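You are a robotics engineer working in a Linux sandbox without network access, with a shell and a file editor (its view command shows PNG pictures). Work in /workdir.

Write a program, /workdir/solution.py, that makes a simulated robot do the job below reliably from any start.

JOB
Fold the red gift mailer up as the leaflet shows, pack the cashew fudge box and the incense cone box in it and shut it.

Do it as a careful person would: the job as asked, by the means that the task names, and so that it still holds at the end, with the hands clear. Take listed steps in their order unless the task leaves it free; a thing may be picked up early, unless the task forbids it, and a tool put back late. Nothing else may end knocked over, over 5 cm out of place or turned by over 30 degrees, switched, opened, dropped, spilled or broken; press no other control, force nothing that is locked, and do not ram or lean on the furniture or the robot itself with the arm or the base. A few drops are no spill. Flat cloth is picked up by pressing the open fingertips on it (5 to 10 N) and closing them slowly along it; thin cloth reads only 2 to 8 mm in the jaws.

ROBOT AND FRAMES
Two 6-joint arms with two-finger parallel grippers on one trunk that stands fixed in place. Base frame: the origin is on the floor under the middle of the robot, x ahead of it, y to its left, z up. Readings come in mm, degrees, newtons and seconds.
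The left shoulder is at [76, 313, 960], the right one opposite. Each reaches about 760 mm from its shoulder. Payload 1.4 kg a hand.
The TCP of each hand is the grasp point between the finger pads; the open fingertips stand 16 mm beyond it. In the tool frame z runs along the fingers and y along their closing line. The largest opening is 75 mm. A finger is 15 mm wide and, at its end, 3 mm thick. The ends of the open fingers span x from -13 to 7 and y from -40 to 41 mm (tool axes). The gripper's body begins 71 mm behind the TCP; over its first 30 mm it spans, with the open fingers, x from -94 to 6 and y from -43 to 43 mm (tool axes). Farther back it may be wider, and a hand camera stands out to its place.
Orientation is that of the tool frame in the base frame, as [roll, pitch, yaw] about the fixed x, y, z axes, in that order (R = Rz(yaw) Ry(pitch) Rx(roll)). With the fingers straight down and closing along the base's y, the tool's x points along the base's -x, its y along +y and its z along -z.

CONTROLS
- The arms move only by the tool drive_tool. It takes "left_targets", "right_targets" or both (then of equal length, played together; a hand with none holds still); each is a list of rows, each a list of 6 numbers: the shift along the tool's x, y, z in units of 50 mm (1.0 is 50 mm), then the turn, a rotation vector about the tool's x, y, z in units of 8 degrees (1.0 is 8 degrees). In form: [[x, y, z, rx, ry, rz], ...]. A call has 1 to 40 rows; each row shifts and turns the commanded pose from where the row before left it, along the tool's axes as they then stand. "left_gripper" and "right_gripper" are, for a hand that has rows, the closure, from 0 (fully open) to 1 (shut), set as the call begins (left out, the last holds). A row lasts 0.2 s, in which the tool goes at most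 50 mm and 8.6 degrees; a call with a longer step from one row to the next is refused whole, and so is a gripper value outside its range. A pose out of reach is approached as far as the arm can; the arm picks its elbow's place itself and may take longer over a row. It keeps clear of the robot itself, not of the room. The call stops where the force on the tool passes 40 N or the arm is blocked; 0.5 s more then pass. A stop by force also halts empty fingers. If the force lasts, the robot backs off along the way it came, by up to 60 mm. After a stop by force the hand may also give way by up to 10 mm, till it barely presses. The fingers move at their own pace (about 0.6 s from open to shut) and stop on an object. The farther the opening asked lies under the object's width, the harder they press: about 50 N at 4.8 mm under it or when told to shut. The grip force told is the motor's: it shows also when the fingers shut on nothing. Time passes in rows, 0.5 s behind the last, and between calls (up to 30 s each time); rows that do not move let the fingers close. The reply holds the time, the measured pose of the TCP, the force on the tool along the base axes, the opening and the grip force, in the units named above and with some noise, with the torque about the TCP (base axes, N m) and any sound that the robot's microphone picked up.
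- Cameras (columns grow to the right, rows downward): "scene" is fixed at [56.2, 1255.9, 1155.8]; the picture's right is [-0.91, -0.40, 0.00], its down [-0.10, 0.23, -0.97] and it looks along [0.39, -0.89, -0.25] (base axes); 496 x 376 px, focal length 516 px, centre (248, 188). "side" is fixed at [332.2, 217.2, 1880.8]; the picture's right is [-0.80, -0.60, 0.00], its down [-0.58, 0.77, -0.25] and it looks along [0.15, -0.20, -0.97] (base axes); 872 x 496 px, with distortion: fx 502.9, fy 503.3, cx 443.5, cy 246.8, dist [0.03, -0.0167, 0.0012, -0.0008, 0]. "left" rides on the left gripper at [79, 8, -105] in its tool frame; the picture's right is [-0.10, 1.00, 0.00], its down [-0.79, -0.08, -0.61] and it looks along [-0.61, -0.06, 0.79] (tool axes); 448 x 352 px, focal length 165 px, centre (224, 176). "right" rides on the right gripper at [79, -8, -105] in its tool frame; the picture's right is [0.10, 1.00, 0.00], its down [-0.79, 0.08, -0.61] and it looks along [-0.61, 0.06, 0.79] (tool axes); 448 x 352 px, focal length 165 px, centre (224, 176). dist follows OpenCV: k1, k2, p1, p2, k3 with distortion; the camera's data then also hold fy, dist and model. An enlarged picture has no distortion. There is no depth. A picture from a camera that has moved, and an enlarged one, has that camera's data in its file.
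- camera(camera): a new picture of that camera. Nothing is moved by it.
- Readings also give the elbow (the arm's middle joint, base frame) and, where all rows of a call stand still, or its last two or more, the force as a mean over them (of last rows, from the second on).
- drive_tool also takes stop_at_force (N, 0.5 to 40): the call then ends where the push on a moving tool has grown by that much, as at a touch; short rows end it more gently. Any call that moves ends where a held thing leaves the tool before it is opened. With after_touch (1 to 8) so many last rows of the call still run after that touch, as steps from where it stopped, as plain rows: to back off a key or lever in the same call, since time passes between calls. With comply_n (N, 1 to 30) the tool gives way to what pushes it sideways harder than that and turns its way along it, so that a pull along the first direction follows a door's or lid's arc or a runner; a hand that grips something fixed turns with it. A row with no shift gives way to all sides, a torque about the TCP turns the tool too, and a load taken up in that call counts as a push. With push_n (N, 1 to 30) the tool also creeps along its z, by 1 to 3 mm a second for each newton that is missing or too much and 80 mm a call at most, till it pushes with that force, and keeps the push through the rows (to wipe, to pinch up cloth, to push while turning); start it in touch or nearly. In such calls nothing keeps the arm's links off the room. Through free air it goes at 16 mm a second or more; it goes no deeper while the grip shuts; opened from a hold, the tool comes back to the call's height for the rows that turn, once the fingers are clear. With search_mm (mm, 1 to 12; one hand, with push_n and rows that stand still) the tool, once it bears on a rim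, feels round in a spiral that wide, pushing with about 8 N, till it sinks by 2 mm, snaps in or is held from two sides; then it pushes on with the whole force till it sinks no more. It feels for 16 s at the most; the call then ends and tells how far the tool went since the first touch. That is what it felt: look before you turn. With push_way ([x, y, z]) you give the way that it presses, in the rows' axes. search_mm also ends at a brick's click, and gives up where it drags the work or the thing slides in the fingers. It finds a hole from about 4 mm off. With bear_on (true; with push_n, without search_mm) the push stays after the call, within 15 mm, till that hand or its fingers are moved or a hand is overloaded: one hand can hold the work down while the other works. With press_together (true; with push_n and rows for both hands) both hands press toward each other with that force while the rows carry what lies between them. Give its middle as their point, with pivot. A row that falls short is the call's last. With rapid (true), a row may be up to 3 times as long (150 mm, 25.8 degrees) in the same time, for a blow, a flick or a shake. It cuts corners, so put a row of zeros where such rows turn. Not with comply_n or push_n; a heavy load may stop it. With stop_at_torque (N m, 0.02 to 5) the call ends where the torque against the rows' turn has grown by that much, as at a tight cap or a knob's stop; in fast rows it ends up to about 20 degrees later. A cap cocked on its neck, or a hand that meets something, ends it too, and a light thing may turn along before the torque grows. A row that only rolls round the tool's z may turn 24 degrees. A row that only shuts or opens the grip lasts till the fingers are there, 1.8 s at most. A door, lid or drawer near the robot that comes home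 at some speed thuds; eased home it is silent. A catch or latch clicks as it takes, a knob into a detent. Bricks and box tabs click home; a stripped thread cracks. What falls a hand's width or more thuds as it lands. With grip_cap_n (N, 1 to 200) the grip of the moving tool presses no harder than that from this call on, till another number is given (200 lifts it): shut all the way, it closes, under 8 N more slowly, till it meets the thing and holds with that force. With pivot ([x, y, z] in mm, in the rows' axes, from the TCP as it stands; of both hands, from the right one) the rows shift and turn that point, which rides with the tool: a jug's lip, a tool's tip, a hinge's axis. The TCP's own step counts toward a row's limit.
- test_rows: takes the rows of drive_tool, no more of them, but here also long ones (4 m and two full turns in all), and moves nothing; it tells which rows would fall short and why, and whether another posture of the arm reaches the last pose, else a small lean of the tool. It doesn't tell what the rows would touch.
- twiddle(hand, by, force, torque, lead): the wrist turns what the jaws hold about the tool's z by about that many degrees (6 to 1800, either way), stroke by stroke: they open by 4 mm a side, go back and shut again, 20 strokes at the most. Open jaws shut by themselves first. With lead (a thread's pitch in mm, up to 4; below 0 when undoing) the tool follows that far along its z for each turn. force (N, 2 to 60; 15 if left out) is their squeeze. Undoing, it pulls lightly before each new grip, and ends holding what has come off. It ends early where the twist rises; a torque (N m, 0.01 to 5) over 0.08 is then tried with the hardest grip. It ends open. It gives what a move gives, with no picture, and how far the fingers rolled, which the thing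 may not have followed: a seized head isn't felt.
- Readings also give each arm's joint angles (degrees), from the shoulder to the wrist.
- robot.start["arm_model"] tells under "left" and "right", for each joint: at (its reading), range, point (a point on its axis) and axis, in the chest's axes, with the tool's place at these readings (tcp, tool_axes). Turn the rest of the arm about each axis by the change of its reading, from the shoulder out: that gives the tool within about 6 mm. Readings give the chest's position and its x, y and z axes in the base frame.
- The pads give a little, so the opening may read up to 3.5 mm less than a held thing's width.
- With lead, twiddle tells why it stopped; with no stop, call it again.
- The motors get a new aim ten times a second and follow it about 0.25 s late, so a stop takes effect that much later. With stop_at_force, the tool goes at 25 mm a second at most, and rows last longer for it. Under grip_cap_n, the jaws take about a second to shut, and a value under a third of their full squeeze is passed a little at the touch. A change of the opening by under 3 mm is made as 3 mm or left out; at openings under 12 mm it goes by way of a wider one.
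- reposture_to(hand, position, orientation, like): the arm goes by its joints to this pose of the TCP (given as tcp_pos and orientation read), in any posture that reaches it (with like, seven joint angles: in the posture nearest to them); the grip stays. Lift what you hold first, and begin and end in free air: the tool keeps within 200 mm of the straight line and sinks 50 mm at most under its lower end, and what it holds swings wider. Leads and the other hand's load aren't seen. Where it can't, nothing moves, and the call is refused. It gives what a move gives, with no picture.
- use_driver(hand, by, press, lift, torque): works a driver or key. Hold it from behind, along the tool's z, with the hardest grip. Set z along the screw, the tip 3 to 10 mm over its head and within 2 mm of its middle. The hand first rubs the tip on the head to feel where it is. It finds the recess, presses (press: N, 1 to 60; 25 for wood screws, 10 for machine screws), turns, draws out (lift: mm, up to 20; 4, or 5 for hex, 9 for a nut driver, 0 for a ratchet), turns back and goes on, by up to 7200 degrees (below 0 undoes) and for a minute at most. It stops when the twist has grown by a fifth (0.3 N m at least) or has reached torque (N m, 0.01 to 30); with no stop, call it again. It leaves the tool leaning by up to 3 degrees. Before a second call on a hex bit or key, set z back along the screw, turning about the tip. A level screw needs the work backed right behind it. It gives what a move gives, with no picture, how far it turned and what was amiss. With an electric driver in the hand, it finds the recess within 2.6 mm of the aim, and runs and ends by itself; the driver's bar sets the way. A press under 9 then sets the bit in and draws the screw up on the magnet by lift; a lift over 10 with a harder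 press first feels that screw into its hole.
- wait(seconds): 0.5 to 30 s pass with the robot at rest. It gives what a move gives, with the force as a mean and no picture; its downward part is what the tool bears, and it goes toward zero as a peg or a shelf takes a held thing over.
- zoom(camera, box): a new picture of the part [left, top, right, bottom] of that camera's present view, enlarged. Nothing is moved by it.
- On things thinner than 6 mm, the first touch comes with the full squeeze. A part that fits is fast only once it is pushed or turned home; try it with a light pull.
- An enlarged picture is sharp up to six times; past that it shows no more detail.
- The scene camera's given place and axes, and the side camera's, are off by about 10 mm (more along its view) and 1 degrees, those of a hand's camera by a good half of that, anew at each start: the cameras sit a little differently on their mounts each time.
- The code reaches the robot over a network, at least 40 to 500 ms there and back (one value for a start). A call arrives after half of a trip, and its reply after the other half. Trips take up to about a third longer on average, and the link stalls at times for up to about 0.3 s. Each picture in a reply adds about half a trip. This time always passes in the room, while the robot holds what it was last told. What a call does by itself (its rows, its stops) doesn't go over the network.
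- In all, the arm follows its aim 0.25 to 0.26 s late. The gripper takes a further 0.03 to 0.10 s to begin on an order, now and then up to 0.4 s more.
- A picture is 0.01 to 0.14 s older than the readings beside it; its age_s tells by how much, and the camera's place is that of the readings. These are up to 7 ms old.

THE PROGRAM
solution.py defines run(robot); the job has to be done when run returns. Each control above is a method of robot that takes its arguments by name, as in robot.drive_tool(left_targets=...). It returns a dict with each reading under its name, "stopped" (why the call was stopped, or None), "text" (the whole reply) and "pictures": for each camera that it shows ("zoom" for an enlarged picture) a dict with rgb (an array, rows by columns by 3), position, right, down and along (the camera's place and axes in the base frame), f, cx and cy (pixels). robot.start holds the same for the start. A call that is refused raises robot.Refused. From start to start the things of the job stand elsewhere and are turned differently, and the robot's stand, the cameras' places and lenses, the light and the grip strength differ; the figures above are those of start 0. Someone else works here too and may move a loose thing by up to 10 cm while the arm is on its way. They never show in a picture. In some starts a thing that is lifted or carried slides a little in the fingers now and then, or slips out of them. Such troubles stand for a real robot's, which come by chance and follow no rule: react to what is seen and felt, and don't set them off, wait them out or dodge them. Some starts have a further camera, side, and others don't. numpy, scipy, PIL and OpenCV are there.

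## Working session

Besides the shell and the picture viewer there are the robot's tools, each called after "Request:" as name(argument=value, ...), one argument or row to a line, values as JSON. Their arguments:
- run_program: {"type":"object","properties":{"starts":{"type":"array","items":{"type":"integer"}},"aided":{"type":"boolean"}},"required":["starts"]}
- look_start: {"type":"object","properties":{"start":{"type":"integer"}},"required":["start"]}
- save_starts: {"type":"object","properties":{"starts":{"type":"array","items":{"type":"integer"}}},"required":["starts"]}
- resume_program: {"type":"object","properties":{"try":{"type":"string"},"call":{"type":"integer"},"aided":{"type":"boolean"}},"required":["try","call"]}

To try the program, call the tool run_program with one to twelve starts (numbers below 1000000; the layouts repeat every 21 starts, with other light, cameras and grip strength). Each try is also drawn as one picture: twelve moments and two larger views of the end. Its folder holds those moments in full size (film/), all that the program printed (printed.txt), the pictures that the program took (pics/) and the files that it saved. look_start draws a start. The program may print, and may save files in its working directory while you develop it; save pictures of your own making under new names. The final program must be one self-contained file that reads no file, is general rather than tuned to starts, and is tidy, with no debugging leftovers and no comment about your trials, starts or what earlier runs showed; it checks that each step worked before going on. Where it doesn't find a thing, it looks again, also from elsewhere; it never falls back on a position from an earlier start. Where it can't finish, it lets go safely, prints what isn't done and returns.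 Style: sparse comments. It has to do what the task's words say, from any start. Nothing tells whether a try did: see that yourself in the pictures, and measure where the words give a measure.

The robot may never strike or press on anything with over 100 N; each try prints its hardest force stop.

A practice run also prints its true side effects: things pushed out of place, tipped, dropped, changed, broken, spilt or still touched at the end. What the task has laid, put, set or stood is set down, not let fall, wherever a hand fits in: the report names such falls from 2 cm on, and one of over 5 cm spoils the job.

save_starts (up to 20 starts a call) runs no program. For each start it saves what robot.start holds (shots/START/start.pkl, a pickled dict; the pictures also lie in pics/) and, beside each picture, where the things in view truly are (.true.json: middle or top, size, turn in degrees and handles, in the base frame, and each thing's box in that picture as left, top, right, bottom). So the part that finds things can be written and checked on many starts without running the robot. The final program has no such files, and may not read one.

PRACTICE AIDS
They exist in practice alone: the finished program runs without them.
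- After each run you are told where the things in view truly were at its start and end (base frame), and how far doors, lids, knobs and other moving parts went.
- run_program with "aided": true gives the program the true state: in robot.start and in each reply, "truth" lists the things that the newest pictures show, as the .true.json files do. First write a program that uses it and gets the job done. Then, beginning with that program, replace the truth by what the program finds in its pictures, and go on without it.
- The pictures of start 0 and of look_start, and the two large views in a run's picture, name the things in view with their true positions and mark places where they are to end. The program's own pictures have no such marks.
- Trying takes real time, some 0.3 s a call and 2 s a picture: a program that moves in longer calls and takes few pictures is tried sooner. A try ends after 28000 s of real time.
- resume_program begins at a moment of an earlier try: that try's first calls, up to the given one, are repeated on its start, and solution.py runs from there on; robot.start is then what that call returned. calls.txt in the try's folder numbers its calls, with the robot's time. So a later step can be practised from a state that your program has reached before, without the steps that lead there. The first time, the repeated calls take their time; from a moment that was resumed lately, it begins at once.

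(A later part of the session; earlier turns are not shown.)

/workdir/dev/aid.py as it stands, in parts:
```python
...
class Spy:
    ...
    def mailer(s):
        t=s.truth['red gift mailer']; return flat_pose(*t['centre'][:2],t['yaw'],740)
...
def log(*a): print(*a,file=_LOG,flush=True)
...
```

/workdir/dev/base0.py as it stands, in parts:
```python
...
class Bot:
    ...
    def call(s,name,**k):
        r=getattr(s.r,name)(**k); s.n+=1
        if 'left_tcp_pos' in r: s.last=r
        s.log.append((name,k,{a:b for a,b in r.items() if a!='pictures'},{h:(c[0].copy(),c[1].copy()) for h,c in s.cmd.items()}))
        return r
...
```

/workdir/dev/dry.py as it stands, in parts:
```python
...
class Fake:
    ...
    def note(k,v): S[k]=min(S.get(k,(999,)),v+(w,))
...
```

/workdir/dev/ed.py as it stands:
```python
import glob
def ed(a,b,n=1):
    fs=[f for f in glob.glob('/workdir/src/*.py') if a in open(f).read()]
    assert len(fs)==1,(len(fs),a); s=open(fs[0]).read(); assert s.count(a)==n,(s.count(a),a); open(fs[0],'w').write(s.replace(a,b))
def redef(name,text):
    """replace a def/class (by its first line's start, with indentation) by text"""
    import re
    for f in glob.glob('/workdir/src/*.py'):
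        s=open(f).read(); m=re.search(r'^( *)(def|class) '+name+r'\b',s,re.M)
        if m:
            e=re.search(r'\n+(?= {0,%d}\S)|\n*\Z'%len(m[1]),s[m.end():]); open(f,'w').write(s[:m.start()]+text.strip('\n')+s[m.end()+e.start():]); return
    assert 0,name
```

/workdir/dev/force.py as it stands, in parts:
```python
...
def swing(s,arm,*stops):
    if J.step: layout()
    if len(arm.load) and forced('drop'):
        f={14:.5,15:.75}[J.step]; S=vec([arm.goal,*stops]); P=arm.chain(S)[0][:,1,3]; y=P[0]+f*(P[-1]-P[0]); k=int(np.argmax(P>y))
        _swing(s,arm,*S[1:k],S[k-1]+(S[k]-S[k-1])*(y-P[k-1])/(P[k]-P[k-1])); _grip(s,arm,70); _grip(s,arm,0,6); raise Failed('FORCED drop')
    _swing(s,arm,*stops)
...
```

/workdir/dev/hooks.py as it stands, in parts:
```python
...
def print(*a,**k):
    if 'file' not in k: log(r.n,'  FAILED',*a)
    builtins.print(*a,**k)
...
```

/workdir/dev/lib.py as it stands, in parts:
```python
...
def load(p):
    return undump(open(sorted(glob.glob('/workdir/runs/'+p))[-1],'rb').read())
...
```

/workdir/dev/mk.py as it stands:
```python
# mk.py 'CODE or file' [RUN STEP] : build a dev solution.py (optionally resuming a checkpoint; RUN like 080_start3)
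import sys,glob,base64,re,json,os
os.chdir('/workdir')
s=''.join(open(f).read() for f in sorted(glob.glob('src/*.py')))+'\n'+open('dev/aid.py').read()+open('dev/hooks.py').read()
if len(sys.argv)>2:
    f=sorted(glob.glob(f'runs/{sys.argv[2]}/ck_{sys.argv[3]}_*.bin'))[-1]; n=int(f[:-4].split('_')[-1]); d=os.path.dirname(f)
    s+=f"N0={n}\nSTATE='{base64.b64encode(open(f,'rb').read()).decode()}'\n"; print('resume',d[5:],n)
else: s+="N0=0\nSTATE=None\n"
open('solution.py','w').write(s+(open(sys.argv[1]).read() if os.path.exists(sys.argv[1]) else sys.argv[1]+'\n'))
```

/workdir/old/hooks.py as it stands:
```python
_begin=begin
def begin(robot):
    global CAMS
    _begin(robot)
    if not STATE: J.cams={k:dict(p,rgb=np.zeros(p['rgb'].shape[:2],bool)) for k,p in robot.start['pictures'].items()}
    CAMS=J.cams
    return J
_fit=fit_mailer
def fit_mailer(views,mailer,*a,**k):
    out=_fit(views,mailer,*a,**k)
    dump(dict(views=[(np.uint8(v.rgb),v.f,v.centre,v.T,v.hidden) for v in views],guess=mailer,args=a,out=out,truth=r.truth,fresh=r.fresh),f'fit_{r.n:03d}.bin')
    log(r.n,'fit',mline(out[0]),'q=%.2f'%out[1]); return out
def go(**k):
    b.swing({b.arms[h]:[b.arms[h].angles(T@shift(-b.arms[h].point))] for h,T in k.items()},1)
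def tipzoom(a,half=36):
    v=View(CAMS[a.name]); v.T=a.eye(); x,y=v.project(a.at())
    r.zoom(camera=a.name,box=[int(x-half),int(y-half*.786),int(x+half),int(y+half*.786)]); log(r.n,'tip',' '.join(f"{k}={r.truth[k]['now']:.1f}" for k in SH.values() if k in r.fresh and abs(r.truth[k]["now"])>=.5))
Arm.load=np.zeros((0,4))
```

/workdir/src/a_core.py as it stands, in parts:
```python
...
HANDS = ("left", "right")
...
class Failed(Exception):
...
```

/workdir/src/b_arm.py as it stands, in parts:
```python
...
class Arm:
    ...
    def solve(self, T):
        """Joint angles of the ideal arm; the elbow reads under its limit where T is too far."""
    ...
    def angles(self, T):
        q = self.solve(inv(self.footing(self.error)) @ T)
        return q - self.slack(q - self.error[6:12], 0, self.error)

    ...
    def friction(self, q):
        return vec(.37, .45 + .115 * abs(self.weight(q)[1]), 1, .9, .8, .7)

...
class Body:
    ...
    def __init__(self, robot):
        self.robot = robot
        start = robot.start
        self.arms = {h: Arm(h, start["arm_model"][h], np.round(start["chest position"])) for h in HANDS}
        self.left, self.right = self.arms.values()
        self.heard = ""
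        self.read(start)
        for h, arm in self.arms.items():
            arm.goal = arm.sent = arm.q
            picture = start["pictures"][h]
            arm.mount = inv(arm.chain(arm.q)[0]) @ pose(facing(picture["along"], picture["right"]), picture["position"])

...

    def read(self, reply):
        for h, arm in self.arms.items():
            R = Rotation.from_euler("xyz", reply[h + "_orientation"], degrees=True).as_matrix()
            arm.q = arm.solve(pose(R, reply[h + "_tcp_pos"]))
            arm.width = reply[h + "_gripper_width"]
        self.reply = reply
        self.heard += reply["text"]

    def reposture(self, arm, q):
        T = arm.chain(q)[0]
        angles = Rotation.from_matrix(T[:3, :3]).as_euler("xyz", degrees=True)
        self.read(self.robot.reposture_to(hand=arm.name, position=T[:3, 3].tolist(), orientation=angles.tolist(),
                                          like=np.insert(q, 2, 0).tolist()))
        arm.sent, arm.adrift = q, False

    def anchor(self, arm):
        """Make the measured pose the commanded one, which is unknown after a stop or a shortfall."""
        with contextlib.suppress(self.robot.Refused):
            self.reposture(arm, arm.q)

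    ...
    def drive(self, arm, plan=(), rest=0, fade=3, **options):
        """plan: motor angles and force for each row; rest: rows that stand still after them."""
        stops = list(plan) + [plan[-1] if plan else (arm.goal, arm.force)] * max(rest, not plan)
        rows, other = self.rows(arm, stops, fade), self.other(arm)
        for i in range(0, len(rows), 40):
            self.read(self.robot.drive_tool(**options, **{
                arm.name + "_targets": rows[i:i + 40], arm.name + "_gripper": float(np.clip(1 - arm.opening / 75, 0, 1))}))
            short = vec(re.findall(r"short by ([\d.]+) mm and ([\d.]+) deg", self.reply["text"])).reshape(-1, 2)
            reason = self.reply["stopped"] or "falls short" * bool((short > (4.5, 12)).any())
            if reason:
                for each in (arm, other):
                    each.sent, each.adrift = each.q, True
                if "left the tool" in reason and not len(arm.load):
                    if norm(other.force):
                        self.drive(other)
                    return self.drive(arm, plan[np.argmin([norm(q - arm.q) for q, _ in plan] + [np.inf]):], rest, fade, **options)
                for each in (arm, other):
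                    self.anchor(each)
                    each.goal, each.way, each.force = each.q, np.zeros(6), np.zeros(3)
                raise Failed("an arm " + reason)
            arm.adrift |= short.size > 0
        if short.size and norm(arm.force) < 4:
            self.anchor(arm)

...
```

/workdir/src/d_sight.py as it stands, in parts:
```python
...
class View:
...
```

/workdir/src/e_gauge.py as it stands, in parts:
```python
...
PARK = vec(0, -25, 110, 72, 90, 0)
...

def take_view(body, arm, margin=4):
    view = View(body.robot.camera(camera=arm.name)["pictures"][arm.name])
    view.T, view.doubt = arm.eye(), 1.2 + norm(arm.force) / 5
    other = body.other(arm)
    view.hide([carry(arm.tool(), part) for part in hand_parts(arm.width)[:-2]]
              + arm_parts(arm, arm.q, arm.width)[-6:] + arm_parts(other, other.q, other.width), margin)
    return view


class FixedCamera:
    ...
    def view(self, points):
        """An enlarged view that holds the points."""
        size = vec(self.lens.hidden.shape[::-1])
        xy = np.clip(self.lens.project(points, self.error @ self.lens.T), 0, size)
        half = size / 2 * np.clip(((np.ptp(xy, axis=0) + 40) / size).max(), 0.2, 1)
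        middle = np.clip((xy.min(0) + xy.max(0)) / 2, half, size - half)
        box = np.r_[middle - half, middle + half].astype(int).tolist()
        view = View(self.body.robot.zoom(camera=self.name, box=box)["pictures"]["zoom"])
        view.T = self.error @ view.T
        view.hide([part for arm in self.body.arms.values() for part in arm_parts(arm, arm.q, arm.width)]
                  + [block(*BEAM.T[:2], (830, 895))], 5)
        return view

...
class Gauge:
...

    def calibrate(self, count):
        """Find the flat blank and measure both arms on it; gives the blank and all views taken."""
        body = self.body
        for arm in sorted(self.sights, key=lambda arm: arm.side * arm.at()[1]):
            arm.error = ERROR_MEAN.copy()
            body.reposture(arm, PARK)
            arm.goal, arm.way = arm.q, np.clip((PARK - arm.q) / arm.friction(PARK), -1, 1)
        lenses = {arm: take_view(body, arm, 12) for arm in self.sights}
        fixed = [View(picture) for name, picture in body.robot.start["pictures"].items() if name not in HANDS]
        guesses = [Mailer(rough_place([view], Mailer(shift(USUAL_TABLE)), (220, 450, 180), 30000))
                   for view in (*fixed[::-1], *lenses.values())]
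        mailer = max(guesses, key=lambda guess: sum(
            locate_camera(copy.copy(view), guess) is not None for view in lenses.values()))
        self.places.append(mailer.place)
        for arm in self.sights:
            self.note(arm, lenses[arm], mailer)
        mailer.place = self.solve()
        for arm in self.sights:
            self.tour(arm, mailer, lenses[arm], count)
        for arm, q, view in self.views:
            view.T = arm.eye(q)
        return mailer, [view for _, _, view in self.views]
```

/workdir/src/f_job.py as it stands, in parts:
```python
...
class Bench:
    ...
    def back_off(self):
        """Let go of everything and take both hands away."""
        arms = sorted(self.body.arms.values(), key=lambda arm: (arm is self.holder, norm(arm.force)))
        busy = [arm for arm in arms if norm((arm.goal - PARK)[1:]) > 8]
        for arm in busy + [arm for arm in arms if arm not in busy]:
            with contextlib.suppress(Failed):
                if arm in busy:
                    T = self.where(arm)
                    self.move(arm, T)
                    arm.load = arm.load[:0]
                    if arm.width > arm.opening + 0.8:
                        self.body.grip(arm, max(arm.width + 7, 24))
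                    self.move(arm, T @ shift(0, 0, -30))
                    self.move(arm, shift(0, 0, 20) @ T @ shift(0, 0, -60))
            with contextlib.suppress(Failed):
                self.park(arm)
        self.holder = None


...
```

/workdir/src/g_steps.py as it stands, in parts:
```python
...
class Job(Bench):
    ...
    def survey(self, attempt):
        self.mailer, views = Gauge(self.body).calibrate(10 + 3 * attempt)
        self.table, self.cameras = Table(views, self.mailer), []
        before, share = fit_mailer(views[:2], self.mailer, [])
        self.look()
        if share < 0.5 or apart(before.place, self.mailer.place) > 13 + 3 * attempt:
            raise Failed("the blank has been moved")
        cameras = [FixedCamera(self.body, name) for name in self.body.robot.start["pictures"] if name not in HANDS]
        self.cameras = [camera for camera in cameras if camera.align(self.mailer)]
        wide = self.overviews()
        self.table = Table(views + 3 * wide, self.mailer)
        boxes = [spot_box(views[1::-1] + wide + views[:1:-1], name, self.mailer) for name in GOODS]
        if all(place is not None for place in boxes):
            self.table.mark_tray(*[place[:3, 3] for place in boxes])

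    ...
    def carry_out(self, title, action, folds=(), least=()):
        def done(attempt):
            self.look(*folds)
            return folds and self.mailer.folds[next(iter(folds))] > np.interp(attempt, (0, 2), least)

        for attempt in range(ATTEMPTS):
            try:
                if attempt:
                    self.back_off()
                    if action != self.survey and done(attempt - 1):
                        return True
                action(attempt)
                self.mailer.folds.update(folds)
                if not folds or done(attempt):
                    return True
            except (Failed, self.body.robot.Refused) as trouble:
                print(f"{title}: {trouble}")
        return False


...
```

```bash
cd /workdir; python3 - <<'E'
exec(open('/workdir/dev/ed.py').read())
ed('''    def read(self, reply):
''','''    def call(self, control, **arguments):
        try:
            return getattr(self.robot, control)(**arguments)
        except self.robot.Refused as refusal:
            raise Failed(refusal) from None

    def read(self, reply):
''')
ed('''        self.read(self.robot.reposture_to(hand=arm.name, position=T[:3, 3].tolist(), orientation=angles.tolist(),
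                                          like=np.insert(q, 2, 0).tolist()))''','''        self.read(self.call("reposture_to", hand=arm.name, position=T[:3, 3].tolist(), orientation=angles.tolist(),
                            like=np.insert(q, 2, 0).tolist()))''')
ed('''contextlib.suppress(self.robot.Refused)''','''contextlib.suppress(Failed)''')
ed('''self.robot.drive_tool(**options, **{''','''self.call("drive_tool", **options, **{''')
ed('''        self.heard = ""
        self.read(start)''','''        self.fixed_cameras = [name for name in start["pictures"] if name not in HANDS]
        self.heard = ""
        self.read(start)''')
ed('''def take_view(body, arm, margin=4):
    view = View(body.robot.camera(camera=arm.name)["pictures"][arm.name])
''','''def picture_from(body, name):
    return View(body.call("camera", camera=name)["pictures"][name])


def take_view(body, arm, margin=4):
    view = picture_from(body, arm.name)
''')
ed('''self.body.robot.zoom(camera=self.name, box=box)''','''self.body.call("zoom", camera=self.name, box=box)''')
ed('''    def calibrate(self, count):''','''    def calibrate(self, count, turn):''')
ed('''            body.reposture(arm, PARK)
            arm.goal, arm.way = arm.q, np.clip((PARK - arm.q) / arm.friction(PARK), -1, 1)
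''','''            body.reposture(arm, PARK + (turn * arm.side, 0, 0, 0, 0, 0))
            arm.goal, arm.way = arm.q, np.clip((arm.sent - arm.q) / arm.friction(PARK), -1, 1)
''')
ed('''        fixed = [View(picture) for name, picture in body.robot.start["pictures"].items() if name not in HANDS]
''','''        fixed = [picture_from(body, name) for name in body.fixed_cameras]
''')
ed('''            self.note(arm, lenses[arm], mailer)
        mailer.place = self.solve()
''','''            self.note(arm, lenses[arm], mailer)
            if turn:
                body.swing(arm, PARK)
        mailer.place = self.solve()
''')
ed('''calibrate(10 + 3 * attempt)''','''calibrate(10 + 3 * attempt, turn=(0, 0, 20, -20)[attempt % 4])''')
ed('''        cameras = [FixedCamera(self.body, name) for name in self.body.robot.start["pictures"] if name not in HANDS]''','''        cameras = [FixedCamera(self.body, name) for name in self.body.fixed_cameras]''')
ed('''except (Failed, self.body.robot.Refused) as trouble:''','''except (Failed, ValueError, cv2.error) as trouble:''')
ed('''        """Let go of everything and take both hands away."""
''','''        """Let go of everything and take both hands away."""
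        if self.table is None:
            return
''')
E
cat >> dev/hooks.py <<'E'
NOSIDE=0
_init=Spy.__init__
def init(s,robot,n=0):
    _init(s,robot,n)
    if not n: log('cams',list(robot.start['pictures']))
    if not n and int(abs(robot.start['left_tcp_pos'][1])*10)%100<NOSIDE*100:
        s.start=dict(robot.start,pictures={k:v for k,v in robot.start['pictures'].items() if k!='side'}); log('NO SIDE')
Spy.__init__=init
E
cat dev/force.py; PERT=1 python3 dev/dry.py 11 2>&1 | tail -5; python3 - <<'E'
import pickle,glob
for f in sorted(glob.glob('/workdir/shots/*/start.pkl'))[:12]:
    s=pickle.load(open(f,'rb')); print(f[15:-10],s['left_tcp_pos'],s['right_tcp_pos'],list(s['pictures']))
E
```

```text
PLACES={0: (498.0, 226.0, -86.0), 1: (571.0, 233.0, 50.0), 2: (480.0, 270.0, 43.0), 3: (487.0, 167.0, -61.0), 4: (405.0, 277.0, -39.0), 5: (469.0, 141.0, -56.0), 6: (387.0, 230.0, -92.0), 7: (498.0, 224.0, -60.0), 8: (449.0, 131.0, -61.0), 9: (415.0, 355.0, -148.0), 10: (501.0, 197.0, -133.0), 11: (390.0, 39.0, -13.0), 12: (490.0, 243.0, -59.0), 13: (362.0, 336.0, -56.0), 14: (395.0, 202.0, 0.0), 15: (409.0, 59.0, -99.0), 16: (459.0, 224.0, -81.0), 17: (481.0, 208.0, 26.0), 18: (437.0, 127.0, -124.0), 19: (457.0, 232.0, -95.0), 20: (474, 186, -21)}
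TRIES=4; DONE=set()
def layout():
    global LAY
    if 'LAY' not in globals(): LAY=min(PLACES,key=lambda k:apart(flat_pose(*PLACES[k],740),J.mailer.place)); log('layout',LAY,FORCE.get(LAY))
    return LAY
def forced(kind):
    if J.step and (kind,J.step) in FORCE.get(layout(),()) and (kind,J.step) not in DONE: DONE.add((kind,J.step)); return True
_grip=Body.grip; _swing=Body.swing
def grip(s,arm,opening,*a,**k):
    if opening==8 and forced('roll'): raise Failed('FORCED roll')
    _grip(s,arm,opening,*a,**k)
def swing(s,arm,*stops):
    if J.step: layout()
    if len(arm.load) and forced('drop'):
        f={14:.5,15:.75}[J.step]; S=vec([arm.goal,*stops]); P=arm.chain(S)[0][:,1,3]; y=P[0]+f*(P[-1]-P[0]); k=int(np.argmax(P>y))
        _swing(s,arm,*S[1:k],S[k-1]+(S[k]-S[k-1])*(y-P[k-1])/(P[k]-P[k-1])); _grip(s,arm,70); _grip(s,arm,0,6); raise Failed('FORCED drop')
    _swing(s,arm,*stops)
Body.grip=grip; Body.swing=swing
11 11 lock the right wall [402. 200.] card=(-10,rf3,wingR,press_top)
0 [313.4, 541.7, 952.4] [337.7, -507.5, 953.4] ['scene', 'right', 'left', 'side']
1 [290.2, 560.4, 952.8] [283.1, -431.4, 949.9] ['scene', 'right', 'left', 'side']
10 [342.6, 201.0, 971.9] [344.7, -498.2, 956.6] ['scene', 'right', 'left', 'side']
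1001 [326.3, 222.2, 990.7] [370.3, -452.9, 951.3] ['scene', 'right', 'left', 'side']
1002 [295.9, 404.2, 949.1] [214.8, -516.0, 970.5] ['scene', 'right', 'left', 'side']
1003 [283.9, 173.0, 984.8] [356.3, -476.2, 952.6] ['scene', 'right', 'left', 'side']
1004 [329.8, 217.1, 950.9] [282.4, -435.5, 1009.4] ['scene', 'right', 'left', 'side']
1005 [319.3, 92.5, 951.9] [247.2, -474.6, 1001.7] ['scene', 'right', 'left', 'side']
1006 [374.5, 264.8, 950.9] [360.7, -470.1, 951.0] ['scene', 'right', 'left', 'side']
11 [299.8, 392.5, 950.9] [294.6, -263.2, 1014.0] ['scene', 'right', 'left', 'side']
12 [351.7, 243.2, 980.7] [279.1, -440.3, 980.7] ['scene', 'right', 'left', 'side']
13 [306.3, 250.3, 949.8] [306.4, -379.3, 946.0] ['scene', 'right', 'left', 'side']
```

```bash
cd /workdir; python3 dev/mk.py 'TRIES=5;NOSIDE=.65'; python3 -m pyflakes <(cat src/*.py) 2>&1 | head
```

```text
python3.13: No module named pyflakes
```

Request:
run_program(
  starts=[630,631,632,634,635,637,639,640,641,644,645,650],
)

```text
start 630: the program ran to its end; ended at 1174 s after 639 calls; force stops 0; side effects: none; picture: runs/096_start630/film.png
truly, at the start (base frame, mm): red gift mailer middle [498.0, 226.0, 741.0], turned -86.0 degrees; cashew fudge box middle [460.0, -269.0, 753.0], turned -88.0 degrees; red gift mailer inside top [502.0, 226.0, 743.0], turned -86.0 degrees; incense cone box middle [553.0, -263.0, 752.0], turned -83.0 degrees; red gift mailer front wall middle [405.0, 220.0, 741.0], turned to 0.0 degrees (shut 90.0, open 0.0); red gift mailer right front ear middle [414.0, 93.0, 741.0], turned to -0.0 degrees (shut 90.0, open 0.0); red gift mailer left front ear middle [398.0, 348.0, 741.0], turned to -0.0 degrees (shut 90.0, open 0.0); red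 gift mailer right outer wall middle [506.0, 91.0, 741.0], turned to 0.0 degrees (shut 90.0, open 0.0); red gift mailer right wall top middle [508.0, 56.0, 741.0], turned to 0.0 degrees (shut 90.0, open 0.0); red gift mailer right inner wall middle [510.0, 22.0, 741.0], turned to 0.0 degrees (shut 90.0, open 0.0); red gift mailer left outer wall middle [489.0, 361.0, 741.0], turned to 0.0 degrees (shut 90.0, open 0.0); gold gift tray middle [505.0, -266.0, 746.0], turned -86.0 degrees; red gift mailer left wall top middle [487.0, 396.0, 741.0], turned to 0.0 degrees (shut 90.0, open 0.0); red gift mailer back wall middle [591.0, 232.0, 741.0], turned to -0.0 degrees (shut 90.0, open 0.0); red gift mailer right back ear middle [597.0, 104.0, 741.0], turned to 0.0 degrees (shut 90.0, open 0.0); red gift mailer left inner wall middle [485.0, 430.0, 741.0], turned to 0.0 degrees (shut 90.0, open 0.0)
truly, at the end (base frame, mm): red gift mailer middle [446.0, 204.0, 741.0], turned -10.0 degrees; cashew fudge box middle [457.0, 234.0, 752.0], turned 173.0 degrees; red gift mailer inside top [447.0, 208.0, 743.0], turned -10.0 degrees; incense cone box middle [446.0, 177.0, 751.0], turned 172.0 degrees; red gift mailer left wall top middle [348.0, 221.0, 805.0], turned to 89.7 degrees (shut 90.0, open 0.0); red gift mailer left back ear middle [353.0, 253.0, 771.0], turned to 89.6 degrees (shut 90.0, open 0.0); red gift mailer left lid wing middle [358.0, 219.0, 779.0], turned to 95.5 degrees (shut 90.0, open 0.0); red gift mailer left outer wall middle [344.0, 221.0, 773.0], turned to 89.6 degrees (shut 90.0, open 0.0); red gift mailer left inner wall middle [351.0, 220.0, 774.0], turned to 89.7 degrees (shut 90.0, open 0.0); red gift mailer left front ear middle [342.0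, 187.0, 772.0], turned to 89.5 degrees (shut 90.0, open 0.0); red gift mailer lid middle [447.0, 204.0, 802.0], turned to 91.0 degrees (shut 90.0, open 0.0); red gift mailer back wall middle [457.0, 264.0, 773.0], turned to 91.2 degrees (shut 90.0, open 0.0); red gift mailer tuck flap middle [437.0, 146.0, 772.0], turned to 88.6 degrees (shut 90.0, open 0.0); red gift mailer front wall middle [436.0, 143.0, 773.0], turned to 89.2 degrees (shut 90.0, open 0.0); red gift mailer right wall top middle [545.0, 187.0, 805.0], turned to 90.3 degrees (shut 90.0, open 0.0); gold gift tray middle [504.0, -267.0, 746.0], turned -86.0 degrees
truly, parts that move: red gift mailer front wall turns from 90 (shut) to 0 (open) degrees: 0 at the start, 0 to 152.2 on the way, 89.2 at the end; red gift mailer right front ear turns from 90 (shut) to 0 (open) degrees: -0 at the start, -38.7 to 156.7 on the way, 89.5 at the end; red gift mailer left front ear turns from 90 (shut) to 0 (open) degrees: -0 at the start, -38.7 to 161.5 on the way, 89.5 at the end; red gift mailer right outer wall turns from 90 (shut) to 0 (open) degrees: 0 at the start, 0 to 90.4 on the way, 89.6 at the end; red gift mailer right wall top turns from 90 (shut) to 0 (open) degrees: 0 at the start, 0 to 91 on the way, 90.3 at the end; red gift mailer right inner wall turns from 90 (shut) to 0 (open) degrees: 0 at the start, 0 to 111.5 on the way, 89 at the end; red gift mailer left outer wall turns from 90 (shut) to 0 (open) degrees: 0 at the start, 0 to 90.4 on the way, 89.6 at the end; red gift mailer left wall top turns from 90 (shut) to 0 (open) degrees: 0 at the start, 0 to 99.3 on the way, 89.7 at the end

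start 631: the program ran to its end; ended at 1249 s after 621 calls; force stops 0; side effects: none; picture: runs/096_start631/film.png
truly, at the start (base frame, mm): red gift mailer middle [571.0, 233.0, 741.0], turned 50.0 degrees; cashew fudge box middle [582.0, -180.0, 753.0], turned -15.0 degrees; red gift mailer inside top [568.0, 235.0, 743.0], turned 50.0 degrees; incense cone box middle [602.0, -90.0, 752.0], turned -10.0 degrees; red gift mailer left lid wing middle [355.0, 262.0, 741.0], turned to 0.0 degrees (shut 90.0, open 0.0); red gift mailer left back ear middle [419.0, 193.0, 741.0], turned to 0.0 degrees (shut 90.0, open 0.0); red gift mailer lid middle [429.0, 350.0, 741.0], turned to 0.0 degrees (shut 90.0, open 0.0); red gift mailer tuck flap middle [361.0, 406.0, 741.0], turned to -0.0 degrees (shut 90.0, open 0.0); red gift mailer back wall middle [499.0, 292.0, 741.0], turned to -0.0 degrees (shut 90.0, open 0.0); red gift mailer left wall top middle [463.0, 102.0, 741.0], turned to 0.0 degrees (shut 90.0, open 0.0); red gift mailer left outer wall middle [485.0, 129.0, 741.0], turned to 0.0 degrees (shut 90.0, open 0.0); red gift mailer left inner wall middle [441.0, 75.0, 741.0], turned to 0.0 degrees (shut 90.0, open 0.0); red gift mailer right lid wing middle [502.0, 440.0, 741.0], turned to 0.0 degrees (shut 90.0, open 0.0); red gift mailer left front ear middle [561.0, 76.0, 741.0], turned to -0.0 degrees (shut 90.0, open 0.0); red gift mailer right back ear middle [582.0, 389.0, 741.0], turned to 0.0 degrees (shut 90.0, open 0.0); red gift mailer front wall middle [643.0, 174.0, 741.0], turned to 0.0 degrees (shut 90.0, open 0.0)
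truly, at the end (base frame, mm): red gift mailer middle [442.0, 194.0, 741.0], turned -10.0 degrees; cashew fudge box middle [455.0, 222.0, 752.0], turned 172.0 degrees; red gift mailer inside top [443.0, 197.0, 743.0], turned -10.0 degrees; incense cone box middle [455.0, 164.0, 751.0], turned 173.0 degrees; red gift mailer left wall top middle [344.0, 211.0, 805.0], turned to 90.0 degrees (shut 90.0, open 0.0); red gift mailer left back ear middle [350.0, 244.0, 771.0], turned to 89.6 degrees (shut 90.0, open 0.0); red gift mailer left lid wing middle [354.0, 209.0, 779.0], turned to 94.9 degrees (shut 90.0, open 0.0); red gift mailer left outer wall middle [340.0, 211.0, 773.0], turned to 89.6 degrees (shut 90.0, open 0.0); red gift mailer left inner wall middle [347.0, 210.0, 773.0], turned to 89.3 degrees (shut 90.0, open 0.0); red gift mailer left front ear middle [338.0, 177.0, 772.0], turned to 89.6 degrees (shut 90.0, open 0.0); red gift mailer lid middle [443.0, 194.0, 802.0], turned to 91.0 degrees (shut 90.0, open 0.0); red gift mailer back wall middle [453.0, 253.0, 773.0], turned to 91.2 degrees (shut 90.0, open 0.0); red gift mailer tuck flap middle [432.0, 135.0, 772.0], turned to 88.6 degrees (shut 90.0, open 0.0); red gift mailer front wall middle [432.0, 133.0, 773.0], turned to 89.2 degrees (shut 90.0, open 0.0); red gift mailer right wall top middle [541.0, 176.0, 805.0], turned to 89.9 degrees (shut 90.0, open 0.0); red gift mailer right back ear middle [547.0, 209.0, 771.0], turned to 89.6 degrees (shut 90.0, open 0.0)
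truly, parts that move: red gift mailer left lid wing turns from 90 (shut) to 0 (open) degrees: 0 at the start, -0.3 to 172 on the way, 94.9 at the end; red gift mailer left back ear turns from 90 (shut) to 0 (open) degrees: 0 at the start, -65.7 to 159.4 on the way, 89.6 at the end; red gift mailer lid turns from 90 (shut) to 0 (open) degrees: 0 at the start, -7.8 to 91 on the way, 91 at the end; red gift mailer tuck flap turns from 90 (shut) to 0 (open) degrees: -0 at the start, -0.2 to 125.2 on the way, 88.6 at the end; red gift mailer back wall turns from 90 (shut) to 0 (open) degrees: -0 at the start, -0 to 160.8 on the way, 91.2 at the end; red gift mailer left wall top turns from 90 (shut) to 0 (open) degrees: 0 at the start, 0 to 99 on the way, 90 at the end; red gift mailer left outer wall turns from 90 (shut) to 0 (open) degrees: 0 at the start, -0.3 to 90.4 on the way, 89.6 at the end; red gift mailer left inner wall turns from 90 (shut) to 0 (open) degrees: 0 at the start, 0 to 107.1 on the way, 89.3 at the end

start 632: the program ran to its end; ended at 1114 s after 626 calls; force stops 0; side effects: none; picture: runs/096_start632/film.png
truly, at the start (base frame, mm): red gift mailer middle [480.0, 270.0, 741.0], turned 43.0 degrees; cashew fudge box middle [402.0, -98.0, 753.0], turned -134.0 degrees; red gift mailer inside top [477.0, 273.0, 743.0], turned 43.0 degrees; incense cone box middle [471.0, -160.0, 752.0], turned -129.0 degrees; red gift mailer tuck flap middle [295.0, 470.0, 741.0], turned to -0.0 degrees (shut 90.0, open 0.0); red gift mailer lid middle [355.0, 406.0, 741.0], turned to 0.0 degrees (shut 90.0, open 0.0); red gift mailer right lid wing middle [439.0, 484.0, 741.0], turned to 0.0 degrees (shut 90.0, open 0.0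); red gift mailer left lid wing middle [269.0, 328.0, 741.0], turned to 0.0 degrees (shut 90.0, open 0.0); red gift mailer back wall middle [417.0, 338.0, 741.0], turned to -0.0 degrees (shut 90.0, open 0.0); red gift mailer right back ear middle [511.0, 424.0, 741.0], turned to 0.0 degrees (shut 90.0, open 0.0); red gift mailer left back ear middle [324.0, 251.0, 741.0], turned to 0.0 degrees (shut 90.0, open 0.0); gold gift tray middle [435.0, -128.0, 746.0], turned -132.0 degrees; red gift mailer right outer wall middle [579.0, 361.0, 741.0], turned to 0.0 degrees (shut 90.0, open 0.0); red gift mailer right wall top middle [605.0, 385.0, 741.0], turned to 0.0 degrees (shut 90.0, open 0.0)
truly, at the end (base frame, mm): red gift mailer middle [434.0, 180.0, 741.0], turned -10.0 degrees; cashew fudge box middle [451.0, 209.0, 752.0], turned -10.0 degrees; red gift mailer inside top [435.0, 184.0, 743.0], turned -10.0 degrees; incense cone box middle [437.0, 152.0, 751.0], turned -9.0 degrees; red gift mailer left wall top middle [335.0, 198.0, 805.0], turned to 89.6 degrees (shut 90.0, open 0.0); red gift mailer left back ear middle [341.0, 230.0, 771.0], turned to 89.6 degrees (shut 90.0, open 0.0); red gift mailer left lid wing middle [345.0, 196.0, 779.0], turned to 94.5 degrees (shut 90.0, open 0.0); red gift mailer left outer wall middle [332.0, 198.0, 773.0], turned to 89.6 degrees (shut 90.0, open 0.0); red gift mailer left inner wall middle [339.0, 197.0, 774.0], turned to 89.8 degrees (shut 90.0, open 0.0); red gift mailer left front ear middle [329.0, 164.0, 772.0], turned to 89.5 degrees (shut 90.0, open 0.0); red gift mailer lid middle [434.0, 181.0, 802.0], turned to 91.0 degrees (shut 90.0, open 0.0); red gift mailer back wall middle [444.0, 240.0,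 773.0], turned to 91.2 degrees (shut 90.0, open 0.0); red gift mailer tuck flap middle [424.0, 122.0, 772.0], turned to 88.6 degrees (shut 90.0, open 0.0); red gift mailer front wall middle [423.0, 119.0, 773.0], turned to 89.2 degrees (shut 90.0, open 0.0); gold gift tray middle [435.0, -128.0, 746.0], turned -132.0 degrees; red gift mailer right wall top middle [533.0, 163.0, 804.0], turned to 90.9 degrees (shut 90.0, open 0.0)
truly, parts that move: red gift mailer tuck flap turns from 90 (shut) to 0 (open) degrees: -0 at the start, -1.4 to 133.5 on the way, 88.6 at the end; red gift mailer lid turns from 90 (shut) to 0 (open) degrees: 0 at the start, -7 to 91 on the way, 91 at the end; red gift mailer right lid wing turns from 90 (shut) to 0 (open) degrees: 0 at the start, 0 to 172 on the way, 94 at the end; red gift mailer left lid wing turns from 90 (shut) to 0 (open) degrees: 0 at the start, -0.2 to 172 on the way, 94.5 at the end; red gift mailer back wall turns from 90 (shut) to 0 (open) degrees: -0 at the start, -0 to 157.7 on the way, 91.2 at the end; red gift mailer right back ear turns from 90 (shut) to 0 (open) degrees: 0 at the start, -69 to 157.1 on the way, 89.5 at the end; red gift mailer left back ear turns from 90 (shut) to 0 (open) degrees: 0 at the start, -69 to 155 on the way, 89.6 at the end; red gift mailer right outer wall turns from 90 (shut) to 0 (open) degrees: 0 at the start, 0 to 90.4 on the way, 89.6 at the end

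start 634: the program ran to its end; ended at 1045 s after 574 calls; force stops 0; side effects: none; picture: runs/096_start634/film.png
truly, at the start (base frame, mm): red gift mailer middle [405.0, 277.0, 741.0], turned -39.0 degrees; cashew fudge box middle [380.0, -206.0, 753.0], turned 1.0 degrees; red gift mailer inside top [407.0, 280.0, 743.0], turned -39.0 degrees; incense cone box middle [376.0, -113.0, 752.0], turned 6.0 degrees; red gift mailer left front ear middle [248.0, 285.0, 741.0], turned to -0.0 degrees (shut 90.0, open 0.0); red gift mailer front wall middle [347.0, 204.0, 741.0], turned to 0.0 degrees (shut 90.0, open 0.0); red gift mailer left outer wall middle [300.0, 361.0, 741.0], turned to 0.0 degrees (shut 90.0, open 0.0); red gift mailer left wall top middle [273.0, 383.0, 741.0], turned to 0.0 degrees (shut 90.0, open 0.0); red gift mailer left inner wall middle [246.0, 405.0, 741.0], turned to 0.0 degrees (shut 90.0, open 0.0); red gift mailer left back ear middle [364.0, 428.0, 741.0], turned to 0.0 degrees (shut 90.0, open 0.0); red gift mailer back wall middle [464.0, 349.0, 741.0], turned to -0.0 degrees (shut 90.0, open 0.0); red gift mailer right front ear middle [446.0, 125.0, 741.0], turned to -0.0 degrees (shut 90.0, open 0.0); red gift mailer right outer wall middle [510.0, 192.0, 741.0], turned to 0.0 degrees (shut 90.0, open 0.0); red gift mailer left lid wing middle [432.0, 493.0, 741.0], turned to 0.0 degrees (shut 90.0, open 0.0); red gift mailer right back ear middle [562.0, 268.0, 741.0], turned to 0.0 degrees (shut 90.0, open 0.0); red gift mailer lid middle [521.0, 420.0, 741.0], turned to 0.0 degrees (shut 90.0, open 0.0)
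truly, at the end (base frame, mm): red gift mailer middle [421.0, 186.0, 741.0], turned -10.0 degrees; cashew fudge box middle [439.0, 212.0, 752.0], turned 171.0 degrees; incense cone box middle [426.0, 157.0, 751.0], turned 171.0 degrees; red gift mailer left wall top middle [322.0, 204.0, 805.0], turned to 90.4 degrees (shut 90.0, open 0.0); red gift mailer left back ear middle [328.0, 237.0, 771.0], turned to 89.6 degrees (shut 90.0, open 0.0); red gift mailer left lid wing middle [332.0, 202.0, 779.0], turned to 93.1 degrees (shut 90.0, open 0.0); red gift mailer left outer wall middle [319.0, 204.0, 773.0], turned to 89.6 degrees (shut 90.0, open 0.0); red gift mailer left inner wall middle [326.0, 203.0, 773.0], turned to 88.9 degrees (shut 90.0, open 0.0); red gift mailer left front ear middle [316.0, 170.0, 772.0], turned to 89.5 degrees (shut 90.0, open 0.0); red gift mailer lid middle [421.0, 187.0, 802.0], turned to 91.0 degrees (shut 90.0, open 0.0); red gift mailer back wall middle [431.0, 246.0, 773.0], turned to 91.2 degrees (shut 90.0, open 0.0); gold gift tray middle [381.0, -155.0, 746.0], turned 3.0 degrees; red gift mailer tuck flap middle [411.0, 128.0, 772.0], turned to 88.6 degrees (shut 90.0, open 0.0); red gift mailer front wall middle [410.0, 125.0, 773.0], turned to 89.2 degrees (shut 90.0, open 0.0); red gift mailer right wall top middle [520.0, 169.0, 805.0], turned to 89.4 degrees (shut 90.0, open 0.0); red gift mailer right lid wing middle [510.0, 171.0, 779.0], turned to 93.8 degrees (shut 90.0, open 0.0)
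truly, parts that move: red gift mailer left front ear turns from 90 (shut) to 0 (open) degrees: -0 at the start, -49.8 to 172 on the way, 89.5 at the end; red gift mailer front wall turns from 90 (shut) to 0 (open) degrees: 0 at the start, 0 to 155.4 on the way, 89.2 at the end; red gift mailer left outer wall turns from 90 (shut) to 0 (open) degrees: 0 at the start, 0 to 90.4 on the way, 89.6 at the end; red gift mailer left wall top turns from 90 (shut) to 0 (open) degrees: 0 at the start, 0 to 99.7 on the way, 90.4 at the end; red gift mailer left inner wall turns from 90 (shut) to 0 (open) degrees: 0 at the start, 0 to 108 on the way, 88.9 at the end; red gift mailer left back ear turns from 90 (shut) to 0 (open) degrees: 0 at the start, -68.6 to 161.4 on the way, 89.6 at the end; red gift mailer back wall turns from 90 (shut) to 0 (open) degrees: -0 at the start, -0 to 161.7 on the way, 91.2 at the end; red gift mailer right front ear turns from 90 (shut) to 0 (open) degrees: -0 at the start, -49.8 to 164.7 on the way, 89.5 at the end

start 635: the program ran to its end; ended at 1137 s after 624 calls; force stops 0; side effects: none; picture: runs/096_start635/film.png
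truly, at the start (base frame, mm): red gift mailer middle [469.0, 141.0, 741.0], turned -56.0 degrees; cashew fudge box middle [452.0, -223.0, 753.0], turned -21.0 degrees; red gift mailer inside top [473.0, 143.0, 743.0], turned -56.0 degrees; incense cone box middle [483.0, -135.0, 752.0], turned -16.0 degrees; red gift mailer left front ear middle [322.0, 195.0, 741.0], turned to -0.0 degrees (shut 90.0, open 0.0); red gift mailer front wall middle [393.0, 89.0, 741.0], turned to 0.0 degrees (shut 90.0, open 0.0); red gift mailer left outer wall middle [393.0, 253.0, 741.0], turned to 0.0 degrees (shut 90.0, open 0.0); red gift mailer left wall top middle [374.0, 281.0, 741.0], turned to 0.0 degrees (shut 90.0, open 0.0); red gift mailer left inner wall middle [354.0, 310.0, 741.0], turned to 0.0 degrees (shut 90.0, open 0.0); red gift mailer right front ear middle [465.0, -16.0, 741.0], turned to -0.0 degrees (shut 90.0, open 0.0); red gift mailer left back ear middle [473.0, 298.0, 741.0], turned to 0.0 degrees (shut 90.0, open 0.0); red gift mailer back wall middle [546.0, 193.0, 741.0], turned to -0.0 degrees (shut 90.0, open 0.0); red gift mailer right outer wall middle [545.0, 29.0, 741.0], turned to 0.0 degrees (shut 90.0, open 0.0); red gift mailer right wall top middle [565.0, 1.0, 741.0], turned to 0.0 degrees (shut 90.0, open 0.0); red gift mailer right back ear middle [617.0, 87.0, 741.0], turned to 0.0 degrees (shut 90.0, open 0.0); red gift mailer right inner wall middle [584.0, -28.0, 741.0], turned to 0.0 degrees (shut 90.0, open 0.0)
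truly, at the end (base frame, mm): red gift mailer middle [442.0, 194.0, 741.0], turned -11.0 degrees; cashew fudge box middle [452.0, 224.0, 752.0], turned 171.0 degrees; red gift mailer inside top [443.0, 198.0, 743.0], turned -11.0 degrees; incense cone box middle [449.0, 167.0, 751.0], turned 169.0 degrees; red gift mailer left wall top middle [344.0, 213.0, 805.0], turned to 89.8 degrees (shut 90.0, open 0.0); red gift mailer left back ear middle [351.0, 246.0, 771.0], turned to 89.6 degrees (shut 90.0, open 0.0); red gift mailer left lid wing middle [354.0, 211.0, 779.0], turned to 95.8 degrees (shut 90.0, open 0.0); red gift mailer left outer wall middle [341.0, 214.0, 773.0], turned to 89.6 degrees (shut 90.0, open 0.0); red gift mailer left inner wall middle [348.0, 212.0, 774.0], turned to 89.6 degrees (shut 90.0, open 0.0); red gift mailer left front ear middle [337.0, 179.0, 772.0], turned to 89.5 degrees (shut 90.0, open 0.0); red gift mailer lid middle [442.0, 194.0, 802.0], turned to 91.0 degrees (shut 90.0, open 0.0); red gift mailer back wall middle [454.0, 253.0, 773.0], turned to 91.2 degrees (shut 90.0, open 0.0); red gift mailer tuck flap middle [431.0, 136.0, 772.0], turned to 88.6 degrees (shut 90.0, open 0.0); red gift mailer front wall middle [430.0, 133.0, 773.0], turned to 89.2 degrees (shut 90.0, open 0.0); gold gift tray middle [468.0, -179.0, 746.0], turned -19.0 degrees; red gift mailer right wall top middle [541.0, 174.0, 805.0], turned to 90.1 degrees (shut 90.0, open 0.0)
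truly, parts that move: red gift mailer left front ear turns from 90 (shut) to 0 (open) degrees: -0 at the start, -49.3 to 168.1 on the way, 89.5 at the end; red gift mailer front wall turns from 90 (shut) to 0 (open) degrees: 0 at the start, 0 to 153 on the way, 89.2 at the end; red gift mailer left outer wall turns from 90 (shut) to 0 (open) degrees: 0 at the start, 0 to 90.4 on the way, 89.6 at the end; red gift mailer left wall top turns from 90 (shut) to 0 (open) degrees: 0 at the start, 0 to 99.2 on the way, 89.8 at the end; red gift mailer left inner wall turns from 90 (shut) to 0 (open) degrees: 0 at the start, 0 to 107.5 on the way, 89.6 at the end; red gift mailer right front ear turns from 90 (shut) to 0 (open) degrees: -0 at the start, -49.3 to 163.9 on the way, 89.5 at the end; red gift mailer left back ear turns from 90 (shut) to 0 (open) degrees: 0 at the start, -66.3 to 159.5 on the way, 89.6 at the end; red gift mailer back wall turns from 90 (shut) to 0 (open) degrees: -0 at the start, -0 to 158.8 on the way, 91.2 at the end

start 637: the program ran to its end; ended at 1210 s after 642 calls; force stops 0; side effects: none; picture: runs/096_start637/film.png
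truly, at the start (base frame, mm): red gift mailer middle [498.0, 224.0, 741.0], turned -60.0 degrees; cashew fudge box middle [391.0, -28.0, 753.0], turned 169.0 degrees; red gift mailer inside top [502.0, 226.0, 743.0], turned -60.0 degrees; incense cone box middle [376.0, -120.0, 752.0], turned 174.0 degrees; gold gift tray middle [384.0, -72.0, 746.0], turned 171.0 degrees; red gift mailer left front ear middle [355.0, 288.0, 741.0], turned to -0.0 degrees (shut 90.0, open 0.0); red gift mailer front wall middle [418.0, 177.0, 741.0], turned to 0.0 degrees (shut 90.0, open 0.0); red gift mailer left outer wall middle [431.0, 341.0, 741.0], turned to 0.0 degrees (shut 90.0, open 0.0); red gift mailer right front ear middle [483.0, 68.0, 741.0], turned to -0.0 degrees (shut 90.0, open 0.0); red gift mailer left wall top middle [413.0, 371.0, 741.0], turned to 0.0 degrees (shut 90.0, open 0.0); red gift mailer left inner wall middle [396.0, 400.0, 741.0], turned to 0.0 degrees (shut 90.0, open 0.0); red gift mailer left back ear middle [514.0, 380.0, 741.0], turned to 0.0 degrees (shut 90.0, open 0.0); red gift mailer right wall top middle [583.0, 77.0, 741.0], turned to 0.0 degrees (shut 90.0, open 0.0); red gift mailer right inner wall middle [600.0, 47.0, 741.0], turned to 0.0 degrees (shut 90.0, open 0.0); red gift mailer right outer wall middle [566.0, 107.0, 741.0], turned to 0.0 degrees (shut 90.0, open 0.0); red gift mailer back wall middle [579.0, 270.0, 741.0], turned to -0.0 degrees (shut 90.0, open 0.0)
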